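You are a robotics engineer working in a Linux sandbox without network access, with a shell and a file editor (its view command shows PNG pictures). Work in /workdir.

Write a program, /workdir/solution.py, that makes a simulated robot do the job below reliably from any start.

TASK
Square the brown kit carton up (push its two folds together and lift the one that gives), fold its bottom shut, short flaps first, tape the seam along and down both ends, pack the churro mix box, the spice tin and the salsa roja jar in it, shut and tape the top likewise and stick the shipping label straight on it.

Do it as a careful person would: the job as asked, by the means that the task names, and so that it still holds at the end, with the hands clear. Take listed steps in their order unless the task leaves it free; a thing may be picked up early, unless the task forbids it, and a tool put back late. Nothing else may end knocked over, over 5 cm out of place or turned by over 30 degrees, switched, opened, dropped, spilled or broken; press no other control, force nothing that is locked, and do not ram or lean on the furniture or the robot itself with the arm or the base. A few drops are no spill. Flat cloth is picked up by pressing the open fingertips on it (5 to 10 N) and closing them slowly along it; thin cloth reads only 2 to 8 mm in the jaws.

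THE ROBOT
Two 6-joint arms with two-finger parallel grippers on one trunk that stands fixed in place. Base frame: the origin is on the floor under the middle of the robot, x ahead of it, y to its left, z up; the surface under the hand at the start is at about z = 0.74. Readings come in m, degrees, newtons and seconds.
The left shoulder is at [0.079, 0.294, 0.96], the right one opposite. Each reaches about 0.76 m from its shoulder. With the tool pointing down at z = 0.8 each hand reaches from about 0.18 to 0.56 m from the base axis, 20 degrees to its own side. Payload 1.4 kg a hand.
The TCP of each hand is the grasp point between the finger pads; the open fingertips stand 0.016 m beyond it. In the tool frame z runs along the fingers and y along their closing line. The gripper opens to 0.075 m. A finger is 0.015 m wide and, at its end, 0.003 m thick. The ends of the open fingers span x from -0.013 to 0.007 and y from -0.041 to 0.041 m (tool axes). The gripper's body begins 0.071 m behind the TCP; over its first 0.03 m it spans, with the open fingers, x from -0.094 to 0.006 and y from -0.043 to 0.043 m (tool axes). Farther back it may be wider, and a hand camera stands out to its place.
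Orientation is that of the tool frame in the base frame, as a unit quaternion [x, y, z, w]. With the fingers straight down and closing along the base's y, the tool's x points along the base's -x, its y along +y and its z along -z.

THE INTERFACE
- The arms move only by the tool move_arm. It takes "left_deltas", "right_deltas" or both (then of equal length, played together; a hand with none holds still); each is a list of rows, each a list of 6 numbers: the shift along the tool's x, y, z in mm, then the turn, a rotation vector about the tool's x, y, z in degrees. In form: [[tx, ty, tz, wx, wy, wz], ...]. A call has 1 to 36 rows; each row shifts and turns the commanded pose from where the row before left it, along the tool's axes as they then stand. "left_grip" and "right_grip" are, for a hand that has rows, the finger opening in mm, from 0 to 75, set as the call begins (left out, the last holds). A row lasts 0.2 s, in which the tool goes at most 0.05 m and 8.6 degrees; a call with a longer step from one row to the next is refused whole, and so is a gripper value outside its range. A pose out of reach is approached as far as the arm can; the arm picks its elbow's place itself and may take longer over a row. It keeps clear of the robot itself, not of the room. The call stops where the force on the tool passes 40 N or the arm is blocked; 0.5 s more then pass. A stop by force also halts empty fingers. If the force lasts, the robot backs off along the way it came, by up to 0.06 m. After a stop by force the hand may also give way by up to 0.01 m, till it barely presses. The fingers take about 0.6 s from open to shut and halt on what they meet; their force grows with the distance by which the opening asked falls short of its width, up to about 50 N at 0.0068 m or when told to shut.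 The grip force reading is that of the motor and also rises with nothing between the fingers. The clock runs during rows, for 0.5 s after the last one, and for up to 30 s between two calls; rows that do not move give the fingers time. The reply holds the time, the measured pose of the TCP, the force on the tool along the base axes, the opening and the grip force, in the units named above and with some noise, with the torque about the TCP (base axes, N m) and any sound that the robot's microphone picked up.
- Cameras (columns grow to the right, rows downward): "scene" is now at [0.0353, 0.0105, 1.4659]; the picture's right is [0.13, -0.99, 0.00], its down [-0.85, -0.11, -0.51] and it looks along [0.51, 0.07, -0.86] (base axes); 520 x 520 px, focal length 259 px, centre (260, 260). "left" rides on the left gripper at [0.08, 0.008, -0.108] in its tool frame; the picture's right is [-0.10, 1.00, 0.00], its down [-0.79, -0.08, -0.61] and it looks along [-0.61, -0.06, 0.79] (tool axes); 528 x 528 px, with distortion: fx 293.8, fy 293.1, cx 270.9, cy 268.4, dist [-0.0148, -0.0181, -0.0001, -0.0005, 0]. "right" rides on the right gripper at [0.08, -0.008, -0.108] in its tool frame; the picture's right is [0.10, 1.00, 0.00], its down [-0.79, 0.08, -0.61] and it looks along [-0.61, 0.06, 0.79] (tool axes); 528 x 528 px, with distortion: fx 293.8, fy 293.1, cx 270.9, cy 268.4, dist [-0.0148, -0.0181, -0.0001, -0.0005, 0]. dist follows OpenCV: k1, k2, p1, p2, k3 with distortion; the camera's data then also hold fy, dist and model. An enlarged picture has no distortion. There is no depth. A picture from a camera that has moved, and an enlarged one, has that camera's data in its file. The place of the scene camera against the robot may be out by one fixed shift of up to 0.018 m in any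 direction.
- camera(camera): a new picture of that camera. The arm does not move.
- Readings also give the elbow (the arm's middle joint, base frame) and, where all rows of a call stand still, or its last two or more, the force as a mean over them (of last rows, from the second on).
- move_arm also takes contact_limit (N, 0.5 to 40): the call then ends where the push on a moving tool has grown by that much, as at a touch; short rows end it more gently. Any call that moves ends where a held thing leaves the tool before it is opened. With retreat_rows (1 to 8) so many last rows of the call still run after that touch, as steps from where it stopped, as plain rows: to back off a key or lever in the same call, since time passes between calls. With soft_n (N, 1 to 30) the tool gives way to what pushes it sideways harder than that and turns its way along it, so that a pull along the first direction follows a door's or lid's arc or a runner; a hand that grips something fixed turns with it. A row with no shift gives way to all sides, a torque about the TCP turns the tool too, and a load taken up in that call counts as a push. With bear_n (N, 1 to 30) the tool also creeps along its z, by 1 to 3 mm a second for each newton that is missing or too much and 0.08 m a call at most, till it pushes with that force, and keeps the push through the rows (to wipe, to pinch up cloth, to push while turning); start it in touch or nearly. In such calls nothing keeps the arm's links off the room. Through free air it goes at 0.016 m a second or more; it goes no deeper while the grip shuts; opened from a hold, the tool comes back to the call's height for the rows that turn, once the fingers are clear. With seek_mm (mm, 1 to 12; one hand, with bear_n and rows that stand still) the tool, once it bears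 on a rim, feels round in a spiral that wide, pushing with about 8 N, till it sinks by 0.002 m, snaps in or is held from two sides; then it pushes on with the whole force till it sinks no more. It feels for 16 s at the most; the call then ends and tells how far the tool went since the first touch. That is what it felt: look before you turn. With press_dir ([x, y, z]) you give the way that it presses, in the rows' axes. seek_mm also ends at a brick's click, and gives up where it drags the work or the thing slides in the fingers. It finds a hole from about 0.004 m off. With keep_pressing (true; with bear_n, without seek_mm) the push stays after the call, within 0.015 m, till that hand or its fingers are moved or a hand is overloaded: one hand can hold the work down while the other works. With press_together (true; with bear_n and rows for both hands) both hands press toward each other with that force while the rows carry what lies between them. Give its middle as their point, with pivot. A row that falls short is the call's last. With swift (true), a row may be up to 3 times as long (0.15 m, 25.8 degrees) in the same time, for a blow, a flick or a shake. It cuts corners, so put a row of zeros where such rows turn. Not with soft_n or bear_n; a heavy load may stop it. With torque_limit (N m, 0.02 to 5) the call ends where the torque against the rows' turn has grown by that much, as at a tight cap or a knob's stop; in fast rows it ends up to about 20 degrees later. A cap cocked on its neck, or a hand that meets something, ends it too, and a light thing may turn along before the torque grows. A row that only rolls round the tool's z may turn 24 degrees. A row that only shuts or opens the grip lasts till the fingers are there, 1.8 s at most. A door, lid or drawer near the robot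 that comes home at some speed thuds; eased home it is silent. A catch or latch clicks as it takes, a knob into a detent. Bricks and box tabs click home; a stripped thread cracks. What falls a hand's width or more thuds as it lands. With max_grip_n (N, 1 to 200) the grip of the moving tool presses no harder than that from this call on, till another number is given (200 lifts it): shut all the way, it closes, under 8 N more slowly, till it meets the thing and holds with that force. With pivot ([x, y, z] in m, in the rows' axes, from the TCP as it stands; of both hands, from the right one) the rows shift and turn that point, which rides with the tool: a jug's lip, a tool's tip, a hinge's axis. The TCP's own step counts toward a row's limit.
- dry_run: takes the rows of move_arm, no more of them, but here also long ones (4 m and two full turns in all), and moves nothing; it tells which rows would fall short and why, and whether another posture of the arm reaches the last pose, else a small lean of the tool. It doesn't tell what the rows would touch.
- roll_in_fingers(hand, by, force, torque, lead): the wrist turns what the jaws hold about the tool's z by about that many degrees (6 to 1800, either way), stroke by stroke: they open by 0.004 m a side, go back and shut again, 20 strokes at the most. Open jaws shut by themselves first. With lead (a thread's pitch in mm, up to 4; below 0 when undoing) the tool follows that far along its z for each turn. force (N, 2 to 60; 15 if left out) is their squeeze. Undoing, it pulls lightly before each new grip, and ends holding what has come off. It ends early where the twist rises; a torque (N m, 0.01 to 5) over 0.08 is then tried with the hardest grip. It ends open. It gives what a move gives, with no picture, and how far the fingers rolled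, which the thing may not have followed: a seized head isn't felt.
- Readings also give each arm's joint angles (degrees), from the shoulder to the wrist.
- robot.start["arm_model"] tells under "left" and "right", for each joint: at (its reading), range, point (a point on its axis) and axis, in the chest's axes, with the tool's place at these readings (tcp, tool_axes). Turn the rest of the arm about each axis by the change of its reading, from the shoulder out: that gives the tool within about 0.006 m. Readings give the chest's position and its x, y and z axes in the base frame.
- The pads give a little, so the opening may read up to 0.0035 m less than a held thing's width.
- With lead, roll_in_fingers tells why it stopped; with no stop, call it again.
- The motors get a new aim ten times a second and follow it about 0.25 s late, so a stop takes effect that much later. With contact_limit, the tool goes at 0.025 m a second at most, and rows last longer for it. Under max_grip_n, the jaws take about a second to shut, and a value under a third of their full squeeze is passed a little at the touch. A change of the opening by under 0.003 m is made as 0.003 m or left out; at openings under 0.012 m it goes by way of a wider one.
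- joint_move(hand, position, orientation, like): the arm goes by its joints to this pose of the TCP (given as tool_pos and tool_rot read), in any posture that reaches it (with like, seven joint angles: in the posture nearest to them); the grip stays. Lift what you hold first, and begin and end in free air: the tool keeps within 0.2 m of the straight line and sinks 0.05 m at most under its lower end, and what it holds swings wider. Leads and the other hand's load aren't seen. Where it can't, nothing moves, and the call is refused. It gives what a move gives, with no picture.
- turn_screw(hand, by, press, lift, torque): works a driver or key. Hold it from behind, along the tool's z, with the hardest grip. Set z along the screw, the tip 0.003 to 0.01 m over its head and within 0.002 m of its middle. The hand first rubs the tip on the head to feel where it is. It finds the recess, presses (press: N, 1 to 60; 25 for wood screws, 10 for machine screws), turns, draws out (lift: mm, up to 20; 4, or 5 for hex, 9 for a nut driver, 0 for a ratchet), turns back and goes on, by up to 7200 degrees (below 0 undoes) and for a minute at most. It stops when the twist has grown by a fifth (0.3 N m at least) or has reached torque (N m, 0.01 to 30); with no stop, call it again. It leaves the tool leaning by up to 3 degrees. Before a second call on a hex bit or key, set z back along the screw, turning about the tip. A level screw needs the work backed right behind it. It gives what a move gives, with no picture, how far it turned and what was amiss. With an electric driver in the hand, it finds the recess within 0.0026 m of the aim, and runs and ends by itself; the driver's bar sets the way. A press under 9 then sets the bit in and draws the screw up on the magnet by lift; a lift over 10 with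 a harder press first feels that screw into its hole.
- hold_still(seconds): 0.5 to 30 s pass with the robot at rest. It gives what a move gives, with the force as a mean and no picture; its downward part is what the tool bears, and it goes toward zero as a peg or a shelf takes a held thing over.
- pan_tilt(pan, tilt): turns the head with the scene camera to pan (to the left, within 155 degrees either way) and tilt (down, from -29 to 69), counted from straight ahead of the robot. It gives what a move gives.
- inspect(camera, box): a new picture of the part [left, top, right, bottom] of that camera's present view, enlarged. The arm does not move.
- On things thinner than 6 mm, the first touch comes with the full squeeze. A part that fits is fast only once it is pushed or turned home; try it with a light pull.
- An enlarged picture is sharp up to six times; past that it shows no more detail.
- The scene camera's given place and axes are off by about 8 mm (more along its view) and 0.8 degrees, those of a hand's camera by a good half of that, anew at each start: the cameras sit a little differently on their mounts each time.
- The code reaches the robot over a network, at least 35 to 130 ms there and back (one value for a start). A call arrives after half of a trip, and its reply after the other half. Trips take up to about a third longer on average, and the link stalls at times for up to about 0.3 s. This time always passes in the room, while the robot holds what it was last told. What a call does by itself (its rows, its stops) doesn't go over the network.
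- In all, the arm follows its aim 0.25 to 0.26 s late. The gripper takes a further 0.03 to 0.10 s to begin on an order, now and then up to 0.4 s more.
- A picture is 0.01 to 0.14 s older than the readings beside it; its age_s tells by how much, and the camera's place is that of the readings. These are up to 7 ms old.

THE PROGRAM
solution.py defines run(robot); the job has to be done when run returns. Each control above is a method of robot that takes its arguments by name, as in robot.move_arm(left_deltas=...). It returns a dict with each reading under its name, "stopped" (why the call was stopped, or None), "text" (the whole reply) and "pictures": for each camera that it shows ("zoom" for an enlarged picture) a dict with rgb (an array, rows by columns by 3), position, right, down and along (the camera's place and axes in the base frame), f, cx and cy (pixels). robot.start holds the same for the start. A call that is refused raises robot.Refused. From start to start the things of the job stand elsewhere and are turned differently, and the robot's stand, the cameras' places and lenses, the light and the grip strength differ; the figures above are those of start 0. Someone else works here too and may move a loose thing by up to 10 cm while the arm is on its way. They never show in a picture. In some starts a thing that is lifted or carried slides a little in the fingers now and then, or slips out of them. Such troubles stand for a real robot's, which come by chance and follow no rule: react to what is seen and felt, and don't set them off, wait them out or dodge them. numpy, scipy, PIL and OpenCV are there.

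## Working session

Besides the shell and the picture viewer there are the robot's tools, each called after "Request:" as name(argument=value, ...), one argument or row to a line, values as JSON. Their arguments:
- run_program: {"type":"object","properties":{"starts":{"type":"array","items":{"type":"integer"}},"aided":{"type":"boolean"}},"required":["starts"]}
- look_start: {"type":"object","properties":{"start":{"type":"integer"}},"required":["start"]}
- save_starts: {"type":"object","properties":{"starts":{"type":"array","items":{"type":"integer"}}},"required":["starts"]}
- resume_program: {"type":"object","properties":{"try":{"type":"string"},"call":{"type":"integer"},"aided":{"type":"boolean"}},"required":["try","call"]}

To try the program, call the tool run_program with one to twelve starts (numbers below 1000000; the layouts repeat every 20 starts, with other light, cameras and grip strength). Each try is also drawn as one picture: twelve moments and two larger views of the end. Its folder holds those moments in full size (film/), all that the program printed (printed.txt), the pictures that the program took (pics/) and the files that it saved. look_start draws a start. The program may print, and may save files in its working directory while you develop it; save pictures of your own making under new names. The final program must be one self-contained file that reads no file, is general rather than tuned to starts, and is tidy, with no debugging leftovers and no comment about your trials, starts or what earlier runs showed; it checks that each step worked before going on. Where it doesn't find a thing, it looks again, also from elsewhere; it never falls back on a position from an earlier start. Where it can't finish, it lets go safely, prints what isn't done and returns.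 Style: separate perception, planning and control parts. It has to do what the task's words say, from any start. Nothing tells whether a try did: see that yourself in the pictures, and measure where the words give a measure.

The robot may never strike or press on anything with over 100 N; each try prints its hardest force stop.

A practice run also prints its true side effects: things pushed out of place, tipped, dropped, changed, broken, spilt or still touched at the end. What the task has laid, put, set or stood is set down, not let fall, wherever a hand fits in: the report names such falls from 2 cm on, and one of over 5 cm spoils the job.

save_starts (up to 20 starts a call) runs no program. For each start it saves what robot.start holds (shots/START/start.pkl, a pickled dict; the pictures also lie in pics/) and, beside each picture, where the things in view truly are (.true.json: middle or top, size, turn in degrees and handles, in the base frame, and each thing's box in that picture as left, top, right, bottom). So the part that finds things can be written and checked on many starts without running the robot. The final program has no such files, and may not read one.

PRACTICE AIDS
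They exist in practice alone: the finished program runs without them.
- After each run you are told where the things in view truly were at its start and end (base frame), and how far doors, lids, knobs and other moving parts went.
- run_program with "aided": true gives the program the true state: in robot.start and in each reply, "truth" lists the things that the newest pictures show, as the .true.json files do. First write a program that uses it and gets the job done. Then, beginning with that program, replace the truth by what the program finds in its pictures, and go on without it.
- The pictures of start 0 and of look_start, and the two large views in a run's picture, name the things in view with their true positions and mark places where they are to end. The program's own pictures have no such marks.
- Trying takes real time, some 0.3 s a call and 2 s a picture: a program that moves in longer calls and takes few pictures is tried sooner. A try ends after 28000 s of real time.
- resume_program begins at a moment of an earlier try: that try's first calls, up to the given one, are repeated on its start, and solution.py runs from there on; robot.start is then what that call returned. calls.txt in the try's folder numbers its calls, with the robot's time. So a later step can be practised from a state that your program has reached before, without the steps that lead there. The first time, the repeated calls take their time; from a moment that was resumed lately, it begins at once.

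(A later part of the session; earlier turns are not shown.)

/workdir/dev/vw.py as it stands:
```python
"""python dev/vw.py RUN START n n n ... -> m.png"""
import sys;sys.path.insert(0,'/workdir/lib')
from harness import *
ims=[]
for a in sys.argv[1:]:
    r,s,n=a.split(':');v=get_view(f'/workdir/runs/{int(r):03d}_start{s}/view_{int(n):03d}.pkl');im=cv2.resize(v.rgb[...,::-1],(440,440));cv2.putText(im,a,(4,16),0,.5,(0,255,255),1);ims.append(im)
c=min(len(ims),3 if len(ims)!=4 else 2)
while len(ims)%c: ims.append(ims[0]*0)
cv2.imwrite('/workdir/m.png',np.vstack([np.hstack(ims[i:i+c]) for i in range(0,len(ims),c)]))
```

```bash
cd /workdir; cat src/52_handling.py; cat src/70_bench.py
```

```text
# ======================================================================================
# Planning: looking, picking and placing
# ======================================================================================

EYE, SIGHT = np.array([.08, 0, -.108]), unit([-.27, 0, 1])  # the hand camera and its freest line of sight
APPROACH = .07
WEIGHTS = {BOX: 1.4, TIN: .7, JAR: 1.4, GUN: 4.5, LABEL: 0}
SQUEEZES = {BOX: 12, TIN: 12, JAR: 15, GUN: 200}


def look_poses(hand, target, solids, count, distances=(.32, .45)):
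    """Poses on the hand's own side from which it sees the target, with the wrist set most differently."""
    random = np.random.default_rng(0)
    sights = unit(random.normal(0, .5, (1200, 3)) * [1, 1, 0] - Z)
    poses = np.array([placed(frame(sight, heading(random.uniform(0, 360))) @ frame(SIGHT, X).T, EYE,
                             target - random.uniform(*distances) * sight) for sight in sights])
    poses = poses[SIDE[hand] * (poses[:, 1, 3] - target[1]) > 0]
    poses = poses[merit(hand, poses[:, None], hand_balls(OPEN), solids, .04) > .9]
    if len(poses) < count:
        raise Failure(f"the {hand} hand finds no place to look from")
    wrists = inverse(hand, poses)[0][:, 3:] * [1, 1, .6]
    chosen = [np.linalg.norm(wrists - wrists.mean(0), axis=1).argmin()]
    while len(chosen) < count:
        chosen.append(np.linalg.norm(wrists[:, None] - wrists[chosen], axis=-1).min(1).argmax())
    return poses[sorted(chosen, key=lambda k: wrists[k, 2])]


def gun_grasp(side, lean, roll=0):
    """A grasp on the gun's handle; side 1 has the hand's camera toward the roller."""
    return pose([.04, 0, -.004], rot(X, roll) @ rot(Y, -lean) @ frame(-Z, side * X))


def grasps(name):
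    """Tool poses on a thing, in its frame, and how much each is disliked."""
    if name == GUN:
        choices = [(gun_grasp(side, lean, roll), abs(lean) / 150 + abs(roll) / 25)
                   for side in (-1, 1) for lean in range(-20, 61, 10) for roll in (0, -8, 8, -16, 16)]
    else:
        height = .023 - GOODS[name][2] / 2
        choices = [(pose(height * Z, frame(-Z, heading(yaw)) @ rot(X, roll) @ rot(Y, lean)), abs(lean) / 150 + abs(roll) / 25)
                   for yaw in range(0, 360, 20 if name == JAR else 180) for roll in ((0,) if name == JAR else (-10, 0, 10))
                   for lean in (-45, -30, -15, 0, 12, 24)]
    return np.array([grasp for grasp, _ in choices]), np.array([dislike for _, dislike in choices])


def handling(hand, poses, grips, solids):
    """The merit (poses, grips) of taking or leaving a thing at each pose with each grasp."""
    at = (poses[:, None] @ grips).reshape(-1, 4, 4)
    strokes = np.stack([at, at @ pose(-APPROACH * Z), pose(.04 * Z) @ at], 1)
    return merit(hand, strokes, hand_balls(OPEN), solids, .012).reshape(len(poses), len(grips))


def plan_transfer(name, start, goals, costs, solids, hands=HANDS):
    """The best hand, grasp and goal for carrying a thing from start to one of the goals."""
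    grips, dislikes = grasps(name)
    picks = {hand: handling(hand, start[None], grips, solids)[0] for hand in hands}
    order, best, plan = np.argsort(costs)[:500], -np.inf, None
    for first, hand in itertools.product(range(0, len(order), 25), hands):
        some = order[first:first + 25]
        usable = np.flatnonzero((picks[hand] > 0) & (picks[hand] - dislikes - costs[some[0]] > best))
        if len(usable):
            merits = np.minimum(handling(hand, goals[some], grips[usable], solids), picks[hand][usable])
            scores = np.where(merits > 0, merits - dislikes[usable] - costs[some, None], -np.inf)
            goal, grip = np.unravel_index(scores.argmax(), scores.shape)
            if scores.max() > best:
                best, plan = scores.max(), (hand, grips[usable[grip]], goals[some[goal]])
    if plan is None:
        raise Failure(f"no way to carry the {name}")
    return plan


def balls_at(name, poses):
    balls = thing_balls(name, np.eye(4))
    return balls[:, :3] @ np.swapaxes(poses[..., :3, :3], -1, -2) + poses[..., None, :3, 3], balls[:, 3]


def free_places(name, near, table, solids, swept, reach=.4):
    """Poses on the table at which a thing is clear of the obstacles and of all that will pass."""
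    front, left, right = table
    step, yaws = {GUN: (.04, range(0, 360, 15)), JAR: (.015, [0])}.get(name, (.02, range(0, 360, 30)))
    poses = np.array([resting(name, x, y, yaw) for x in np.arange(front + .04, .68, step) for y in np.arange(left - .04, right, -step)
                      if np.hypot(x - near[0], y - near[1]) < reach for yaw in yaws])
    middles, radii = balls_at(name, poses)
    keep = ((middles[..., :2] - radii[:, None] > [front + .01, right + .01]) & (middles[..., 1:2] + radii[:, None] < left - .01)).all((1, 2))
    keep[keep] = swept.distance(middles[keep], radii) > .012
    keep[keep] = clearance(middles[keep], radii, solids) > .015
    return poses[keep]


class Swept:
    """What will pass over the table: the arms on their strokes (hand, poses, opening), and the carton."""

    def __init__(self, strokes=(), cartons=()):
        self.strokes, self.cartons = list(strokes), list(cartons)

    def __add__(self, other):
        return Swept(self.strokes + other.strokes, self.cartons + other.cartons)

    @staticmethod
    def cells(points):
        return np.round((points[..., :2] - GRID[0, 0, :2]) / GRID_STEP).astype(int)

    def arms(self, wider=0.):
        return [arm_balls(hand, inverse(hand, np.array(poses))[0], hand_balls(width + wider)) for hand, poses, width in self.strokes]

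    def distance(self, middles, radii):
        """How far a thing of these balls (..., n, 3) lies from all that passes lower than its top."""
        top, free = (middles[..., 2] + radii).max(initial=TABLE) + .01, np.ones(GRID.shape[:2], np.uint8)
        for passing, sizes in self.arms(.03):
            sections = sizes ** 2 - np.maximum(passing[..., 2] - top, 0) ** 2
            for (i, j), section in zip(self.cells(passing[sections > 0]), sections[sections > 0]):
                cv2.circle(free, (int(j), int(i)), int(np.sqrt(section) / GRID_STEP + .5), 0, -1)
        for carton in self.cartons:
            cv2.fillConvexPoly(free, cv2.convexHull(self.cells(carton.faces().reshape(-1, 3))[:, ::-1].astype(np.int32)), 0)
        cells = np.clip(self.cells(middles), 0, np.array(free.shape) - 1)
        return (cv2.distanceTransform(free, cv2.DIST_L2, 5)[cells[..., 0], cells[..., 1]] * GRID_STEP - radii).min(-1)

    def room(self, name, poses):
        """The distance of a thing at each of these poses (..., 4, 4)."""
        return self.distance(*balls_at(name, poses))

    def hits(self, name, T):
        return (Swept(cartons=self.cartons).room(name, T) < .004
                or any(clearance(*balls, thing_solids(name, T)).min() < .003 for balls in self.arms()))


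# ======================================================================================
# Control: keeping track of the things on the table, and carrying them
# ======================================================================================

SURE, LIKELY = .4, .3  # the least fits at which a thing counts as seen
NEAR, FAR = (.02, .02, 8), (.12, .12, 30)


def planned(plan, score, what):
    if score <= -9:
        raise Failure(f"no way to {what}")
    return plan


class Bench:
    def __init__(self, robot):
        self.room = Room()
        self.rig = Rig(robot, self.room)
        self.table = None
        self.carton = None
        self.poses, self.homes = {}, {}
        self.packed = {}  # poses in the carton
        self.lost = set()

    def rest(self, *hands):
        goals = {hand: rest_pose(hand) for hand in hands if gap(self.rig.tool(hand), rest_pose(hand))[0] > .04}
        if goals:
            self.rig.travel(goals)

    def idle_hands(self):
        return [hand for hand in HANDS if self.rig.idle(hand)]

    def overview(self):
        return [self.rig.view("scene", CORNERS * [.3, .24, .04] + [.5, y, TABLE + .04]) for y in (.25, -.17, -.6)]

    def survey(self):
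        """Finds all things and calibrates the arms and cameras on them."""
        rig, room = self.rig, self.room
        room.solids["unknown"] = UNKNOWN
        rig.face_table()
        rig.travel({hand: rest_pose(hand) for hand in HANDS}, dict.fromkeys(HANDS, OPEN))
        views = self.overview()
        self.table, (carton, fit) = find_table(views), find_flat_carton(views)
        if fit < .15:
            raise Failure("the flat carton is not to be seen")
        carton = carton.place
        found = {name: find_thing(views, name, whereabouts(name, carton, self.table)) for name in SHAPES}
        looks = [look_poses(hand, apply(planar(*carton, TABLE), [.075 - .11 * SIDE[hand], 0, 0]), room.without(), 5)
                 for hand in HANDS]
        for poses in zip(*looks):
            rig.travel(dict(zip(HANDS, poses)))
            views += [rig.view(hand) for hand in HANDS]
        calibration, carton, places, share = calibrate(views, carton, {n: p for n, (p, q) in found.items() if q > SURE})
        if share < .6:
            raise Failure("the cameras do not agree on the things' places")
        rig.recalibrate(calibration)
        self.table = find_table(views[:3])
        room.solids[LEAFLET] = leaflet_solids(find_leaflet(views[:3], carton)[0])
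        self.note_carton(Carton(carton, corner=FLAT))
        self.poses = {}
        for name, place in places.items():
            self.confirm(name, views, resting(name, *place))
        for name in sorted(set(SHAPES) - set(self.poses)):
            self.find(name, whereabouts(name, carton, self.table), views)
        room.solids["feeder"] = [solid(self.poses[LABEL], FEEDER_SIZE, FEEDER_MIDDLE)]
        del room.solids["unknown"]

    def note(self, name, T):
        self.poses[name], self.room.solids[name] = T, thing_solids(name, T)
        self.lost.discard(name)

    def note_carton(self, carton):
        self.carton, self.room.solids["carton"] = carton, sheets(carton.faces())

    def sight_carton(self, *guesses):
        """The best fit of the carton in a new view, near the guesses or else far around them; the first is favoured."""
        views = [self.rig.view("scene", self.carton.T[:3, 3] + CORNERS * [.2, .25, .1])]
        fits = [fit_carton(views, guess, NEAR) for guess in guesses]
        if max(fit for _, fit in fits) < .5:
            fits += [fit_carton(views, guess, FAR) for guess in guesses]
        carton, fit = fits[np.argmax([fit + .04 * (k % len(guesses) == 0) for k, (_, fit) in enumerate(fits)])]
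        skews = (-7, 7) if fit < .5 and carton.loose and carton.corner > 70 else ()
        return max([(carton, fit)] + [fit_carton(views, carton.but(corner=carton.corner + skew), NEAR) for skew in skews],
                   key=lambda found: found[1])

    def see_carton(self, *other_guesses):
        """Measures the carton, with the idle hands out of the way where they hide too much of it."""
        carton, fit = self.sight_carton(self.carton, *other_guesses)
        if fit < SURE and self.idle_hands():
            self.rest(*self.idle_hands())
            carton, fit = self.sight_carton(self.carton, *other_guesses)
        if fit > LIKELY:
            self.note_carton(carton)
        return fit > LIKELY

    def expect_carton(self):
        """Makes sure that the carton has stayed in its place while the hands came to it."""
        carton, fit = self.sight_carton(self.carton)
        if fit > SURE and carton.off(self.carton.place) > .016:
            self.note_carton(carton)
            raise Failure("the carton is not where it was")

    def confirm(self, name, views, T):
        """Whether the views show the thing about at this pose; if so, its true pose is noted."""
        place, fit = fit_thing(views, name, place_of(T), (.012, .012, 8))
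        if fit > SURE:
            self.note(name, resting(name, *place))
        return fit > SURE

    def find(self, name, where=None, views=()):
        """Looks for a thing with the scene camera, then with the idle hands from above."""
        rig, where = self.rig, where or on_table(self.table)
        others = [apply(T, ROLL * (other == GUN)) for other, T in self.poses.items()
                  if other != name and other in self.room.solids]

        def allowed(x, y):
            return np.all([where(x, y)] + [np.hypot(x - p[0], y - p[1]) > .035 for p in others], 0)

        if not views:
            self.rest(*self.idle_hands())
        views = list(views) or self.overview()
        lookouts = [(hand, np.array([self.table[0] + depth, SIDE[hand] * y, TABLE]))
                    for hand in sorted(self.idle_hands(), reverse=name == GUN)
                    for depth, y in ((.15, .15), (.25, .05), (.15, .35 if hand == LEFT else .5))]
        for hand, target in [(None, None)] + lookouts:
            if hand:
                self.rest(*set(self.idle_hands()) - {hand})
                rig.travel({hand: look_poses(hand, target, self.room.without(), 1)[0]})
                views.append(rig.view(hand))
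            place, fit = max((find_thing(some, name, allowed) for some in (views, views[-1:])), key=lambda found: found[1])
            if fit > SURE:
                return self.note(name, resting(name, *place))
        raise Failure(f"the {name} is not to be seen")

    def take(self, hand, name, grasp):
        """Picks a thing up; false if it is not where it was or is missed."""
        rig = self.rig
        rig.travel({hand: backed(self.poses[name] @ grasp, APPROACH)}, {hand: OPEN})
        if not self.confirm(name, [rig.view(hand)], self.poses[name]):
            return False
        at = self.poses[name] @ grasp
        rig.stroke({hand: [backed(at, .045), at]}, wait=.2)
        if gap(rig.tool(hand), at)[0] < .012:
            rig.grip({hand: 0}, max_grip_n=SQUEEZES[name])
            if abs(rig.widths[hand] - gripped_width(name)) < .006:
                del self.room.solids[name]
                self.homes.setdefault(name, self.poses[name])
                rig.loads[hand] = Load(name, inv(rig.tool(hand)) @ self.poses[name], WEIGHTS[name], ROLL * (name == GUN))
                rig.stroke({hand: [shifted(at, (.05 if name == GUN else .02) * Z)]})
                return True
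        rig.grip({hand: OPEN}, max_grip_n=200)
        rig.stroke({hand: [backed(at, APPROACH)]})
        return False

    def put(self, hand, goal):
        """Sets what the hand holds down at the goal and backs away."""
        rig, load = self.rig, self.rig.loads[hand]
        at = goal @ inv(load.T)
        rig.travel({hand: shifted(at, (.04 if load.name == GUN else .02) * Z)})
        rig.stroke({hand: [shifted(at, -.002 * Z)]}, speed=.08)
        if not rig.holds(hand):
            raise Failure(f"the {load.name} has slipped out of the fingers")
        rig.loads[hand] = None
        rig.stroke({hand: [at]})
        rig.grip({hand: OPEN}, max_grip_n=200)
        self.note(load.name, resting(load.name, *place_of(rig.tool(hand) @ load.T)))
        rig.stroke({hand: [backed(at, APPROACH)]}, speed=.2)
        if not self.confirm(load.name, [rig.view(hand)], self.poses[load.name]):
            self.find(load.name)

    def carry(self, name, choose, hands=HANDS):
        """Carries a thing to the best of the goals; choose() gives these and their costs."""
        for _ in range(3):
            hand, grasp, goal = plan_transfer(name, self.poses[name], *choose(), self.room.without(name), hands)
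            self.rest(*set(self.idle_hands()) - {hand})
            if self.take(hand, name, grasp):
                return self.put(hand, goal)
            self.find(name)
        raise Failure(f"the {name} could not be picked up")

    def back_off(self):
        """Draws the hands back from whatever they touch, each the way that gains it most room."""
        rig, solids = self.rig, self.room.without()
        for hand in HANDS:
            if rig.loads[hand] and not rig.holds(hand):
                self.lost.add(rig.loads[hand].name)
                rig.loads[hand] = None
            if not rig.loads[hand] and rig.openings[hand] < rig.widths[hand] - .0015:
                rig.grip({hand: min(rig.widths[hand] + .015, OPEN)}, max_grip_n=200)
        rig.stroke({hand: [rig.tool(hand)] for hand in HANDS})
        for _ in range(3):
            paths = {}
            for hand in HANDS:
                T = rig.tool(hand)
                ways = unit([Z, -T[:3, 2], Z - T[:3, 2], Z - T[:3, 2] + SIDE[hand] * Y - X])
                margin, room = ease(hand, np.array([T] + [shifted(T, .045 * way) for way in ways]), rig.balls(hand), solids)
                if room[0] < .025 and (margin[1:] > 0).any():
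                    paths[hand] = [shifted(T, .045 * ways[room[1:].argmax()])]
            if paths:
                rig.stroke(paths, speed=.08)

    def let_go(self):
        """Frees the hands, sets down what they hold and takes them to their rests."""
        self.back_off()
        for hand in HANDS:
            load = self.rig.loads[hand]
            if load and load.name != LABEL:
                self.put(hand, self.poses[load.name])
        self.rest(*HANDS)
```

```bash
cd /workdir; awk -F'[][ ]' '$2>=268' runs/051_start3/log.txt | cut -c1-200 | head -50; W=150 ./tt 051 3 297 312
```

```text
[270 462s]  see roll_up/lead 0.70 on its sh [371 -160 -74] c88 [0 0 0 0] err [-8 -11 -0] c87 [1 -0 1 -0]
[270 462s] DONE 4 turning it over
[272 465s]  see lead/expect_carton 0.65 on its sh [370 -160 -74] c87 [0 0 0 0] err [-9 -11 -0] c87 [1 -0 1 -0]
[280 474s]  see shift/lead 0.84 on its sh [368 -60 -90] c88 [0 0 0 0] err [-10 -10 -1] c87 [1 -0 -0 -0]
[284 480s]  confirm churr True [321 255 -90] [-10 -6 -1]
[288 486s]  see whole/pack 0.81 on its sh [370 -60 -90] c87 [0 0 0 0] err [-8 -9 -1] c87 [1 -0 -0 -0]
[290 492s]  see pack/expect_carton 0.71 on its sh [369 -60 -90] c87 [0 0 0 0] err [-9 -9 -1] c87 [1 -0 -0 -0]
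[297 501s] DONE 5 packing the churro mix box
[300 506s]  confirm spice False [264 137 180] [-7 -2 -1]
[304 508s]  confirm spice found [263 133 1] [-8 -6 0]
[306 511s]  confirm spice False [263 133 1] [-8 -6 0]
[310 514s]  confirm spice found [263 133 1] [-8 -6 0]
[312 517s]  confirm spice False [263 133 1] [-8 -6 0]
[316 519s]  confirm spice found [263 133 1] [-8 -6 -0]
[318 522s]  confirm spice False [263 133 1] [-8 -6 -0]
[322 524s]  confirm spice found [263 133 1] [-8 -6 -0]
[322 524s] FAIL _run_code/whole/pack/pick_for_packing the spice tin could not be picked up
[324 526s]  see whole/recover 0.78 on its sh [369 -59 -90] c87 [0 0 0 0] err [-9 -10 -1] c87 [1 -0 -0 -1]
[326 530s]  confirm spice False [263 133 1] [-8 -6 -0]
[330 532s]  confirm spice found [263 133 1] [-8 -6 0]
[332 535s]  confirm spice False [263 133 1] [-8 -6 0]
[336 537s]  confirm spice found [263 133 1] [-8 -6 -0]
[338 540s]  confirm spice False [263 133 1] [-8 -6 -0]
[342 543s]  confirm spice found [263 133 1] [-8 -6 -0]
[344 546s]  confirm spice False [263 133 1] [-8 -6 -0]
[348 548s]  confirm spice found [263 133 1] [-8 -6 0]
[348 548s] FAIL _run_code/whole/pack/pick_for_packing the spice tin could not be picked up
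[350 550s]  see whole/recover 0.77 on its sh [369 -59 -90] c87 [0 0 0 0] err [-9 -10 -1] c87 [1 -0 -0 -1]
[352 553s]  confirm spice False [263 133 1] [-8 -6 0]
[356 556s]  confirm spice found [263 133 1] [-8 -6 0]
[358 559s]  confirm spice False [263 133 1] [-8 -6 0]
[363 562s]  confirm spice found [263 133 1] [-8 -6 0]
[366 565s]  confirm spice False [263 133 1] [-8 -6 0]
[370 567s]  confirm spice found [263 133 1] [-8 -6 -0]
[373 570s]  confirm spice False [263 133 1] [-8 -6 -0]
[378 574s]  confirm spice found [263 133 1] [-8 -6 -0]
[378 574s] FAIL _run_code/whole/pack/pick_for_packing the spice tin could not be picked up
[380 575s]  see whole/recover 0.75 on its sh [369 -59 -90] c87 [0 0 0 0] err [-9 -10 -1] c87 [1 -0 -0 -1]
[383 579s]  confirm spice False [263 133 1] [-8 -6 -0]
[387 581s]  confirm spice found [263 133 1] [-8 -6 0]
[390 584s]  confirm spice False [263 133 1] [-8 -6 0]
[394 586s]  confirm spice found [263 133 1] [-8 -6 0]
[397 590s]  confirm spice False [263 133 1] [-8 -6 0]
[402 593s]  confirm spice found [263 133 1] [-8 -6 -0]
[405 596s]  confirm spice False [263 133 1] [-8 -6 -0]
[410 599s]  confirm spice found [263 133 1] [-8 -6 -0]
[410 599s] FAIL _run_code/whole/pack/pick_for_packing the spice tin could not be picked up
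core.Failure: the spice tin could not be picked up
[414 604s]  confirm tape  True [449 -625 -134] [-16 -8 0]
[423 616s]  confirm tape  True [359 -605 -14] [-17 -8 -0]
297 attempt/pack L lag[0 1 -0] F[5 6 3] w64 | [455 -48 792] -89 90 c87 [1 -0 -0 -1]  
298 take/travel/grip L lag[-1 1 -2] F[0 1 -0] w75 | [455 -48 792] -89 90 c87 [1 -0 -0 -1]  
299 pick_for_packing/take/travel L lag[3 2 6] F[0 -0 3] w75 | [455 -48 792] -89 90 c87 [1 -0 -0 -1]  
301 find/rest/travel L lag[-1 2 2] F[1 -0 -2] w75 | [455 -48 792] -89 90 c87 [1 -0 -0 -1]  
305 pick_for_packing/take/travel L lag[-2 1 3] F[-2 1 0] w75 | [455 -48 792] -89 90 c87 [1 -0 -0 -1]  
307 find/rest/travel L lag[0 3 4] F[3 -1 -2] w75 | [455 -48 792] -89 90 c87 [1 -0 -0 -1]  
311 pick_for_packing/take/travel L lag[-0 4 5] F[-3 -2 1] w75 | [455 -48 792] -89 90 c87 [1 -0 -0 -1]  
```

```bash
cd /workdir; grep "confirm spice" runs/051_start4/log.txt | head -8 | cut -c1-100; ls runs/051_start4/view_3[23]*; python dev/vw.py 051:3:300 051:4:330 051:3:284 2>&1 | tail -3
```

```text
[21 20s]  confirm spice True [382 175 -23] [-9 2 0]
[330 508s]  confirm spice False [382 175 -23] [-18 -6 8]
[334 510s]  confirm spice found [391 183 -31] [-9 2 0]
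[336 512s]  confirm spice False [391 183 -31] [-9 2 0]
[340 515s]  confirm spice found [391 183 -31] [-9 2 0]
[342 518s]  confirm spice False [391 183 -31] [-9 2 0]
[347 520s]  confirm spice found [391 183 -31] [-9 2 0]
[349 523s]  confirm spice False [391 183 -31] [-9 2 0]
runs/051_start4/view_320.pkl
runs/051_start4/view_321.pkl
runs/051_start4/view_330.pkl
runs/051_start4/view_332.pkl
runs/051_start4/view_333.pkl
runs/051_start4/view_334.pkl
runs/051_start4/view_336.pkl
runs/051_start4/view_338.pkl
runs/051_start4/view_339.pkl
```

```bash
cd /workdir; cat src/30_vision.py; cat src/35_find.py
```

```text
# ======================================================================================
# Perception: pictures, colours and model fitting
# ======================================================================================

def ramp(value, zero, one):
    return np.clip((value - zero) / (one - zero), 0, 1)


def sample(image, uv):
    """Picture values at points (..., 2), interpolated."""
    flat = (uv.reshape(-1, 2) - .5).astype(np.float32)
    flat = np.concatenate([flat, np.zeros((-len(flat) % 256, 2), np.float32)]).reshape(-1, 256, 2)
    values = cv2.remap(image, flat, None, cv2.INTER_LINEAR)
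    return values.reshape((-1,) + image.shape[2:])[:uv.size // 2].reshape(uv.shape[:-1] + image.shape[2:])


def closed(paint):
    """Paints over print and other fine marks."""
    return cv2.morphologyEx(paint, cv2.MORPH_CLOSE, cv2.getStructuringElement(cv2.MORPH_ELLIPSE, (11, 11)))


def rounded(paint):
    """Fills the holes and bays that glare leaves in each patch."""
    filled = np.zeros(paint.shape, np.uint8)
    for outline in cv2.findContours((paint > .5).astype(np.uint8), cv2.RETR_EXTERNAL, cv2.CHAIN_APPROX_SIMPLE)[0]:
        cv2.fillConvexPoly(filled, cv2.convexHull(outline), 1)
    return np.maximum(paint, cv2.erode(filled, np.ones((3, 3), np.uint8)))


def picture_pose(picture):
    return pose(picture["position"], frame(picture["along"], np.array(picture["right"])))


class View:
    """A picture with its camera's pose, its colour channels and the parts that the robot hides."""

    def __init__(self, camera, picture, T):
        self.camera, self.T, self.rgb = camera, T, picture["rgb"]
        self.K = np.array([[picture["f"], 0, picture["cx"]], [0, picture.get("fy", picture["f"]), picture["cy"]],
                           [0, 0, 1.]])
        self.dist = np.array(picture.get("dist", np.zeros(5)), float)
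        log = np.log(cv2.GaussianBlur(self.rgb.astype(np.float32), (0, 0), .8) + 4)
        self.light, self.green, self.blue = log[..., 1], log[..., 1] - log[..., 0], log[..., 2] - log[..., 1]
        self.clear = np.ones(self.light.shape, np.float32)
        self.paints = {}

    def project(self, points):
        p = (points - self.T[:3, 3]) @ self.T[:3, :3]
        n = p[..., :2] / np.maximum(p[..., 2:], 1e-3)
        r = np.minimum((n * n).sum(-1, keepdims=True), 2.2)
        return n * (1 + self.dist[0] * r + self.dist[1] * r * r) * np.diag(self.K)[:2] + self.K[:2, 2]

    def rays(self, uv):
        n = cv2.undistortPoints(np.array(uv, float).reshape(-1, 1, 2), self.K, self.dist).reshape(-1, 2)
        return np.c_[n, np.ones(len(n))] @ self.T[:3, :3].T

    def distance(self, points):
        return np.linalg.norm(points - self.T[:3, 3], axis=-1)

    def hide(self, middles, radii):
        """Marks what lies behind these balls as unseen."""
        depth = (middles - self.T[:3, 3]) @ self.T[:3, 2]
        for uv, d, r in zip(self.project(middles), depth, radii):
            if d > r + .01 and np.abs(uv).max() < 3000:
                cv2.circle(self.clear, tuple(int(c) for c in uv), int(self.K[0, 0] * (r + .004) / d) + 3, 0, -1)

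    def paint(self, colour):
        """How far each pixel has the named colour, from 0 to 1."""
        if colour not in self.paints:
            self.paints[colour] = self.mix(colour).astype(np.float32)
        return self.paints[colour]

    def mix(self, colour):
        green, blue = self.green, self.blue
        if colour == "brown":
            return ramp(green, -.08, -.16) * ramp(green, -.6, -.5) * ramp(blue, -.14, -.22) * ramp(blue, -.75, -.6)
        if colour == "wood":
            return self.paint("brown") * ramp(green, -.17, -.23)
        if colour == "orange":
            return ramp(green, -.45, -.65) * ramp(blue, -.6, -.9)
        if colour == "red":
            return ramp(green, -.55, -.85) * ramp(blue, -.75, -.5)
        if colour == "warm":
            return closed(np.maximum(ramp(green, -.43, -.7), ramp(blue, -.54, -.8)))
        if colour == "warm lump":
            return rounded(self.paint("warm"))
        if colour == "teal":
            return rounded(closed(ramp(green, -.1, .3)))
        brown = self.paint("brown") * self.clear
        level = np.median(self.light[brown > .9]) if (brown > .9).any() else 4.5
        if colour == "white":
            raw = ramp(self.light - level, -.3, .7) * ramp(green + blue, -.6, -.4)
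            return cv2.morphologyEx(raw, cv2.MORPH_CLOSE, np.ones((9, 9)))
        hue = cv2.GaussianBlur(self.hue(), (0, 0), 1.5)
        wood = np.percentile(hue[brown > .9], 25) if (brown > .9).any() else 0
        return brown * ramp(hue - wood, .02, .06)

    def hue(self):
        return self.green - .7 * self.blue

    def look(self, colour, points):
        """The paint at these points and whether they are seen."""
        uv = self.project(points)
        return sample(self.paint(colour), uv), sample(self.clear, uv)

    def channels(self, colour):
        """The channels in which the edges of a thing of this colour show, scaled alike."""
        if colour != "card":
            return self.paint(colour)[..., None].repeat(2, -1) * 1.5
        if "edges" not in self.paints:
            self.paints["edges"] = np.dstack([self.light / .25, self.hue() / .09, self.blue / .2])
        return self.paints["edges"]


def nearest_hits(origin, targets, faces):
    """How far along each ray (1 is its target) the first rectangle is met."""
    corner, u, v = faces[:, 0], faces[:, 1] - faces[:, 0], faces[:, 3] - faces[:, 0]
    normal, d = np.cross(u, v), targets - origin
    t = ((corner - origin) * normal).sum(-1) / (d @ normal.T + 1e-15)
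    p = origin + t[..., None] * d[:, None] - corner
    a, b = (p * u).sum(-1) / (u * u).sum(-1), (p * v).sum(-1) / (v * v).sum(-1)
    return np.where((np.abs(a - .5) <= .5) & (np.abs(b - .5) <= .5) & (t > 0), t, np.inf).min(1)


def surface_points(faces):
    """Points all over the faces, out to just short of their edges."""
    spacing = np.sqrt(np.linalg.norm(np.cross(faces[:, 1] - faces[:, 0], faces[:, 3] - faces[:, 0]), axis=1).sum() / 100)
    points = []
    for corner, b, _, d in faces:
        u, v = (np.linspace(.002, n - .002, 2 + int(n / spacing))[:, None] * unit(side)
                for side in (b - corner, d - corner) for n in [np.linalg.norm(side)])
        points.append((corner + u[:, None] + v).reshape(-1, 3))
    return np.concatenate(points)


def edge_points(faces):
    return np.linspace(faces, np.roll(faces, 1, 1), 12, endpoint=False).reshape(-1, 3)


class Edges:
    """The places in a view at which the edges of a model were found."""

    def __init__(self, view, faces, colour, reach):
        self.view = view
        corners = faces.reshape(-1, 3)
        first = np.arange(len(corners))
        second, behind = first // 4 * 4 + (first + 1) % 4, first // 4 * 4 + (first + 3) % 4
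        spacing = .014 if colour == "card" else .008
        counts = np.maximum(1, np.linalg.norm(corners[second] - corners, axis=1) / spacing).astype(int)
        self.first, self.second = first.repeat(counts), second.repeat(counts)
        self.share = np.concatenate([(np.arange(n) + .5) / n for n in counts])[:, None]
        points = self.points(faces)
        along = unit(corners[self.second] - corners[self.first])
        inward = unit(corners[behind] - corners).repeat(counts, 0)
        uv = view.project(points)
        tangent = unit(view.project(points + .001 * along) - uv + 1e-9)
        self.normal = tangent[:, ::-1] * [1, -1]
        depth = ((view.project(points + .001 * inward) - uv) * self.normal).sum(1)
        self.normal *= -np.sign(depth)[:, None]
        scale = view.K[0, 0] / view.distance(points)
        eye = view.T[:3, 3]
        usable = np.abs(depth) > .00025 * scale
        usable &= (1 - nearest_hits(eye, points + .002 * inward, faces)) * view.distance(points) < .002
        outside = eye + view.rays(uv + self.normal * .003 * scale[:, None])
        beyond = nearest_hits(eye, outside, faces)
        if colour == "card":
            flush = np.abs(unit(outside - eye) * np.minimum(beyond, 9)[:, None] * np.linalg.norm(outside - eye, axis=1)[:, None]
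                           + eye - points)
            usable &= (flush * np.abs(np.cross(along, inward))).sum(1) > .001
        else:
            usable &= np.isinf(beyond)
        self.found, strength = self.search(uv, tangent, colour, reach * np.maximum(scale, 500))
        usable &= strength >= 0
        self.expected = usable.sum()
        keep = usable & (strength > .12)
        for name in ("first", "second", "share", "normal", "found"):
            setattr(self, name, getattr(self, name)[keep])
        self.scale = np.minimum(scale[keep], 1000) / scale[keep]

    def points(self, faces):
        corners = faces.reshape(-1, 3)
        return corners[self.first] * (1 - self.share) + corners[self.second] * self.share

    def search(self, uv, tangent, colour, reach):
        """Along each normal, the step away from the face's own colour; its strength is -1 where unseen."""
        span = int(min(reach.max(), 30)) + 4
        steps = np.arange(-span, span + 1.)
        line = uv[:, None] + steps[:, None] * self.normal[:, None]
        profile = np.mean([sample(self.view.channels(colour), line + k * tangent[:, None]) for k in (-2, 0, 2)], 0)
        slope = np.zeros(line.shape[:2])
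        slope[:, 1:-1] = np.linalg.norm(profile[:, 2:] - profile[:, :-2], axis=-1) / 2
        own = sample(self.view.paint("brown" if colour == "card" else colour), line - 3 * self.normal[:, None])
        peak = (slope >= np.roll(slope, 1, 1)) & (slope >= np.roll(slope, -1, 1)) & (own > .6)
        if colour == "card":
            inner = np.median([np.roll(profile, k, 1) for k in (5, 7, 9)], 0)
            change = np.linalg.norm(np.roll(profile, -1, 1) - inner, axis=-1)
            peak &= change > np.linalg.norm(np.roll(profile, 2, 1) - inner, axis=-1) + .2
        clear = sample(self.view.clear, line)
        near = np.abs(steps) <= reach[:, None]
        score = np.minimum(slope, .4) * peak * near * clear * np.exp(-(steps / reach[:, None]) ** 2)
        rows, k = np.arange(len(uv)), np.clip(score.argmax(1), 1, 2 * span - 1)
        before, at, after = slope[rows, k - 1], slope[rows, k], slope[rows, k + 1]
        offset = steps[k] + np.clip((before - after) / (2 * (before - 2 * at + after) - 1e-9), -.5, .5)
        strength = np.where(clear[:, span - 3:span + 4].min(1) > .5, at * (score[rows, k] > 0), -1)
        return uv + offset[:, None] * self.normal, strength

    def misfit(self, faces):
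        """About the millimetres by which each place lies off the model's edge."""
        return ((self.view.project(self.points(faces)) - self.found) * self.normal).sum(1) * self.scale


def fit_edges(views, model, colour, start, spread, reaches=(.012, .007, .004)):
    """Fits model(values) -> faces to the views; gives the values, the share of edges met and their count."""
    values, spread = np.array(start, float), np.array(spread, float)
    for reach in reaches:
        edges = [Edges(view, model(values), colour, reach) for view in views]

        def misfit(v):
            faces = model(v)
            return np.concatenate([e.misfit(faces) for e in edges] + [(v - start) / spread])

        values = least_squares(misfit, values, x_scale=spread, loss="cauchy", f_scale=250 * reach, max_nfev=12).x
    met = (np.abs(misfit(values)[:-len(values)]) < 2).sum()
    return values, met / max(1, sum(e.expected for e in edges)), met


def coverage(probes, colour, places):
    """For each place (x, y, yaw): how well the probes (view, points, whether the colour is wanted), set there, agree."""
    c, s = cos(places[:, 2:]), sin(places[:, 2:])
    hit, seen = 0, 0
    for view, points, wanted in probes:
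        world = np.stack([places[:, :1] + c * points[:, 0] - s * points[:, 1],
                          places[:, 1:2] + s * points[:, 0] + c * points[:, 1], 0 * c + points[:, 2]], -1)
        paint, clear = view.look(colour, world)
        hit, seen = hit + (np.where(wanted, paint, 1 - paint) * clear).sum(1), seen + clear.sum(1)
    doubt = .2 * max(len(points) for _, points, _ in probes)
    return (hit + doubt / 2) / (seen + doubt)


def all_over(views, faces):
    """Probes for the whole surface of a model."""
    points = surface_points(faces)
    return [(view, points, True) for view in views]


def around_outline(view, faces, place, depths):
    """A probe on both sides of the outline of a model that stands at the place."""
    eye = view.T[:3, 3]
    starts, ends = faces.reshape(-1, 3), np.roll(faces, -1, 1).reshape(-1, 3)
    counts = np.maximum(1, np.linalg.norm(ends - starts, axis=1) / .022).astype(int)
    share = np.concatenate([(np.arange(n) + .5) / n for n in counts])[:, None]
    along = (ends - starts).repeat(counts, 0)
    points = starts.repeat(counts, 0) + share * along
    across = unit(np.cross(points - eye, along))
    on_outline = np.not_equal(*(np.isfinite(nearest_hits(eye, points + side * .005 * across, faces)) for side in (-1, 1)))
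    points = np.concatenate([(points + side * depth * across)[on_outline] for depth in depths for side in (-1, 1)])
    return view, apply(inv(planar(*place, 0)), points), np.isfinite(nearest_hits(eye, points, faces))


def search_place(probes, colour, start, spread, rounds=5, count=250):
    """The place near start at which the probes agree best with the colour."""
    random = np.random.default_rng(0)
    best, spread = np.array(start, float), np.array(spread, float)
    for _ in range(rounds):
        places = np.vstack([best, best + random.uniform(-1, 1, (count, 3)) * spread])
        scores = coverage(probes, colour, places)
        best, spread = places[scores.argmax()], spread * .45
    return best, scores.max()


GRID_STEP = .005
GRID = np.stack(np.meshgrid(np.arange(.15, 1., GRID_STEP), np.arange(-1., .65, GRID_STEP), [0.], indexing="ij"), -1)[:, :, 0]


def colour_map(views, colour, height):
    """The colour's share over the room's plan, at this height."""
    looks = [view.look(colour, GRID + height * Z) for view in views]
    return sum(paint * clear for paint, clear in looks) / (sum(clear for _, clear in looks) + .01)


def peaks(plan, size, count):
    """Where patches of about this size stand out most."""
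    n = round(size / GRID_STEP) // 2 * 2 + 1
    score = cv2.blur(plan, (n, n)) - cv2.blur(plan, (3 * n, 3 * n))
    found = []
    for _ in range(count):
        i, j = np.unravel_index(score.argmax(), score.shape)
        if score[i, j] > .08:
            found.append(GRID[i, j, :2])
        cv2.circle(score, (int(j), int(i)), n, -1, -1)
    return found


# ======================================================================================
# Perception: finding the things
# ======================================================================================

COLOURS = {BOX: "teal", TIN: "warm lump", JAR: "warm lump", GUN: "warm", LABEL: "white"}
TELLTALES = {BOX: ("teal", .06), TIN: ("orange", .055), JAR: ("red", .04), GUN: ("orange", .1), LABEL: ("white", .08)}


def thing_faces(name, place):
    return apply(resting(name, *place), SHAPES[name][0])


def flat_carton_faces(place):
    return Carton(place, corner=FLAT).faces()


def fit_thing(views, name, guess, spread):
    """The place (x, y, yaw) of a thing near a guess, and how well it fits, from 0 to 1."""
    colour = COLOURS[name]
    place, covered = search_place(all_over(views, thing_faces(name, (0, 0, 0))), colour, guess, spread)
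    place, share, count = fit_edges(views, lambda v: thing_faces(name, v), colour, place, (.01, .01, 10), (.008, .004))
    return place, share * min(1, count / 12) * ramp(covered, .5, .8)


def find_thing(views, name, allowed):
    """Looks for a thing wherever allowed(x, y) holds."""
    telltale, size = TELLTALES[name]
    plan = colour_map(views, telltale, SHAPES[name][1]) * allowed(GRID[..., 0], GRID[..., 1])
    best = None, 0
    for x, y in peaks(plan, size, 3):
        if name == GUN:
            guesses = [((x, y, 0) - rot(Z, yaw) @ ROLL + yaw * Z, (.03, .03, 15)) for yaw in range(-180, 180, 20)]
            handle = all_over(views, thing_faces(GUN, (0, 0, 0))[:6])
            guess, spread = guesses[coverage(handle, "red", np.array([g for g, _ in guesses])).argmax()]
        else:
            guess, spread = (x, y, -90), (.02, .02, 0 if name == JAR else 90)
        best = max(best, fit_thing(views, name, guess, spread), key=lambda found: found[1])
    return best


def find_hub(view, gun):
    """How far the hub of the gun with about this pose lies off, across the line of sight, and how well it fits."""
    disc = apply(gun, drum(HUB_RADIUS, 0, HUB, 24)[24:])
    across = frame(apply(gun, HUB) - view.T[:3, 3], X)[:, :2].T
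    rings = apply(gun, [HUB + share * HUB_RADIUS * heading(a) for share in (.5, .85, 1.25) for a in range(0, 360, 15)])
    shifts = np.array(list(itertools.product(np.arange(-.036, .037, .003), repeat=2)))
    paint, clear = view.look("red", rings + (shifts @ across)[:, None])
    start = shifts[((2 * paint - 1) * clear * np.repeat([1, 1, -1], 24)).sum(1).argmax()]
    middle = apply(gun, HUB)
    values, share, count = fit_edges([view], lambda v: middle + (disc - middle) * v[2] + v[:2] @ across, "red",
                                     [*start, 1], (.01, .01, .01), (.006, .004))
    return values[:2], across, share * min(1, count / 12)


def play(carton):
    """The angles of the carton that may differ from what is believed, and by about how much."""
    if carton.corner == FLAT:
        return {}
    if carton.stance == LYING or carton.long.min() > 45:
        return dict(corner=7 if carton.loose else 1.5)
    return dict(corner=4 if carton.loose else 1.5, short=10 if carton.short.min() > 15 else 2, long=2)


def fit_carton(views, guess, spread):
    """The carton near a guess and how well it fits."""
    free = play(guess)
    sizes = [np.size(getattr(guess, name)) for name in free]

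    def model(values):
        parts = np.split(values[3:], np.cumsum(sizes)[:-1])
        return guess.but(place=values[:3], **{name: part.squeeze()[()] for name, part in zip(free, parts)})

    values = np.concatenate([guess.place] + [np.ravel(getattr(guess, name)) for name in free])
    stages = [((.012, .03, .06), spread)] if spread[0] > .03 else []
    for depths, spread in stages + [((.004, .01, .02), np.minimum(spread, (.025, .025, 10)))]:
        probes = [around_outline(view, model(values).faces(), values[:3], depths) for view in views]
        values[:3], covered = search_place(probes, "card", values[:3], spread, 4, 300)
    values, share, count = fit_edges(views, lambda v: model(v).faces(), "card", values,
                                     np.r_[.01, .01, 4, np.repeat(list(free.values()), sizes)], (.009, .006, .004))
    return guess.but(place=values[:3], corner=model(values).corner), share * min(1, count / 60) * ramp(covered, .55, .7)


def find_flat_carton(views):
    plan = colour_map(views, "card", TABLE + .01) * (GRID[..., 1] < .2)
    fits = [fit_carton(views, Carton((x, y + .075, -90), corner=FLAT), (.08, .08, 50)) for x, y in peaks(plan, .25, 2)]
    return max(fits, key=lambda found: found[1], default=(None, 0))


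def find_table(views):
    """The table top's front, left and right edge."""
    wood = colour_map(views, "wood", TABLE) > .5
    rows, columns = np.flatnonzero(wood.sum(1) > .3 / GRID_STEP), np.flatnonzero(wood.sum(0) > .15 / GRID_STEP)
    if not len(rows) or not len(columns):
        raise Failure("the table is not to be seen")
    return GRID[rows[0], 0, 0], GRID[0, columns[-1], 1], GRID[0, columns[0], 1]


def find_leaflet(views, behind):
    """The place of the foot of the leaflet that leans behind the given point; x runs along the foot."""
    xs, half = np.linspace(-1, 1, 25), LEAFLET_SIZE[0] / 2
    sheet = [(x * (half - .005), h * sin(LEAFLET_LEAN), TABLE + h * cos(LEAFLET_LEAN)) for x in xs for h in (.006, .015, .03)]
    table = [(x * half, -d, TABLE) for x in xs for d in (.006, .018)]
    table += [(side * (half + d), y, TABLE) for side in (-1, 1) for d in (.01, .025, .04) for y in (0, .01, .02)]
    wanted = np.arange(len(sheet) + len(table)) < len(sheet)
    probes = [(view, np.array(sheet + table), wanted) for view in views]
    return search_place(probes, "white", (behind[0] + .3, behind[1], -90), (.17, .25, 30), 6, 1500)


def on_table(table):
    front, left, right = table
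    return lambda x, y: (x > front - .02) & (x < front + .55) & (y > right) & (y < left + .02)


def whereabouts(name, carton, table):
    """Where a thing is looked for at first: the tape gun right of the carton, the rest left of it."""
    front, left, right = table
    return on_table((front, carton[1], right) if name == GUN else (front, left, carton[1] - .1))
```

View /workdir/m.png

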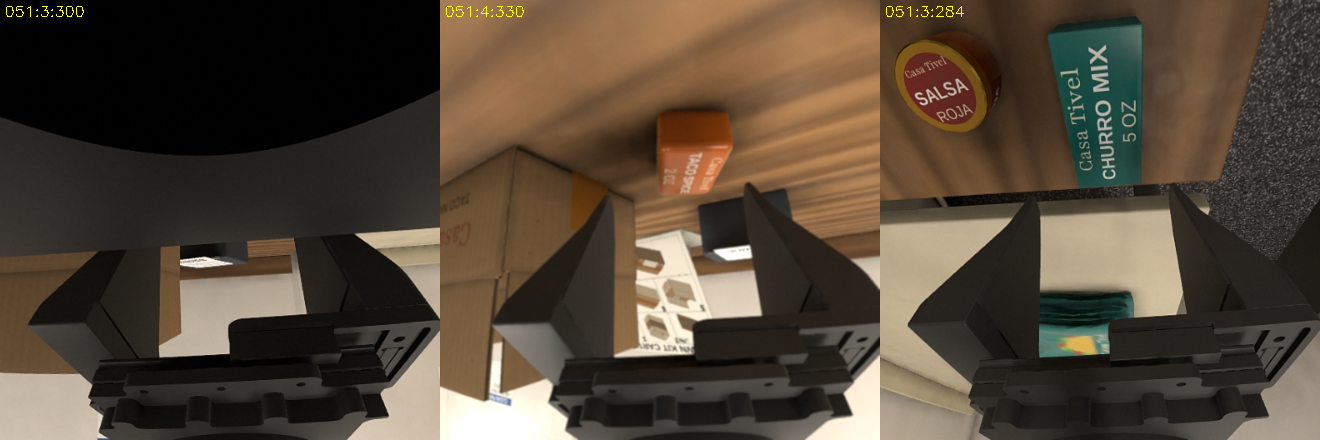

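```bash
cd /workdir; tail -12 lib/harness.py | cut -c1-260; grep -n "def whole" -A40 lib/harness.py | cut -c1-220 | head -60; cat dev/vb.py | head -40
```

```text
    if DRY: robot.r.job=b
    try:
        for k,step in list(enumerate(b.steps()))[first:last]:
            b.attempt(*step[1:]);say('DONE',k,step[0]);save(b,str(k))
            if k in(3,8,9) and not DRY: snap(b,b.carton.lid[:3,3],.16)
    except Failure: traceback.print_exc(limit=-3,file=sys.stdout)
    if last==99:
        b.let_go()
        if GUN in b.homes: b.return_gun()
        b.let_go()
        if b.carton.stance==ON_BOTTOM and not DRY: ends(b)
    return b
153:def whole(robot,resume=None,first=0,last=99):
154-    Bench.belief=lambda b:b.carton and b.carton.faces()
155-    b=load(resume) if resume else Job(robot)
156-    trace(b);watch(b);spy_on(b)
157-    if DRY: robot.r.job=b
158-    try:
159-        for k,step in list(enumerate(b.steps()))[first:last]:
160-            b.attempt(*step[1:]);say('DONE',k,step[0]);save(b,str(k))
161-            if k in(3,8,9) and not DRY: snap(b,b.carton.lid[:3,3],.16)
162-    except Failure: traceback.print_exc(limit=-3,file=sys.stdout)
163-    if last==99:
164-        b.let_go()
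165-        if GUN in b.homes: b.return_gun()
166-        b.let_go()
167-        if b.carton.stance==ON_BOTTOM and not DRY: ends(b)
168-    return b
"""python dev/vb.py RUN [-v] : carton fits on saved scene views, guess = truth + noise"""
import sys;sys.path.insert(0,'/workdir/lib')
from harness import *
import harness,time
from multiprocessing import Pool
def truth_carton(v):
    T=v.truth;c=v.state[0];t=T.get('brown kit carton')
    if not t or c is None: return None
    cor=None
    for k,x in T.items():
        if 'left wall' in k: cor=x['now']
        if 'back wall' in k: cor=180-x['now']
    end='top' if c.stance==ON_BOTTOM else 'bottom'
    fl=[T.get(f'brown kit carton {w} {end} flap',{}).get('now') for w in WALLS]
    if cor is None or None in fl: return None
    p=np.array(t['centre'])
    if c.stance==LYING:
        if p[2]>.76: return None
        return c.but(place=(p[0],p[1],c.place[2]+wrap(t['yaw']-c.place[2],180)),corner=max(cor,FLAT) if cor>4 else FLAT)
    if abs(t['tilt']-90)>3: return None
    yaw=c.place[2]+wrap(t['yaw']-c.place[2],180);n=heading(yaw+90)[:2];s=np.sign((c.place[:2]-p[:2])@n)
    # bottom up: front wall is the near one, seen upside down
    if s>0: g=c.but(corner=180-cor if FLIP else cor,short=(fl[3],fl[1]),long=(fl[2],fl[0]))
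    else: g=c.but(corner=cor,short=(fl[3],fl[1]),long=(fl[0],fl[2]))
    g=g.but(place=(0,0,yaw));w=g.faces()[:4].mean(1);k=np.argmin(s*w[:,:2]@n)
    return g.but(place=(*(p[:2]-w[k,:2]+BOARD/2*-s*n),yaw))
FLIP=True
def job(path):
    v=get_view(path)
    if v.camera!='scene' or 'sight_carton' not in v.names: return None
    t=truth_carton(v)
    if t is None or t.stance==LYING and t.corner<60 or abs(t.corner-90)>12: return None
    r=np.random.default_rng(int(path[-7:-4]));q=lambda a:np.where(a<20,0,np.where(a>75,90,a+r.normal(0,6,2)))
    g=t.but(place=t.place+r.normal(0,1,3)*[.007,.007,3],corner=90,short=q(t.short),long=q(t.long))
    t0=time.process_time();c,fit=fit_carton([v],g,NEAR)
    return path.split('/')[-2][9:],int(path[-7:-4]),t.stance[:8],fit,(c.place-t.place)*[1e3,1e3,1],c.corner-t.corner,t.corner,np.r_[t.short,t.long],time.process_time()-t0
if __name__=='__main__':
    paths=sorted(p for r in sys.argv[1].split(',') for p in glob.glob(f'/workdir/runs/{int(r):03d}_start*/view_*.pkl'))
    R=[r for r in Pool(2).map(job,paths) if r];bad=0;E=[]
    for s in sorted({r[0] for r in R}):
```

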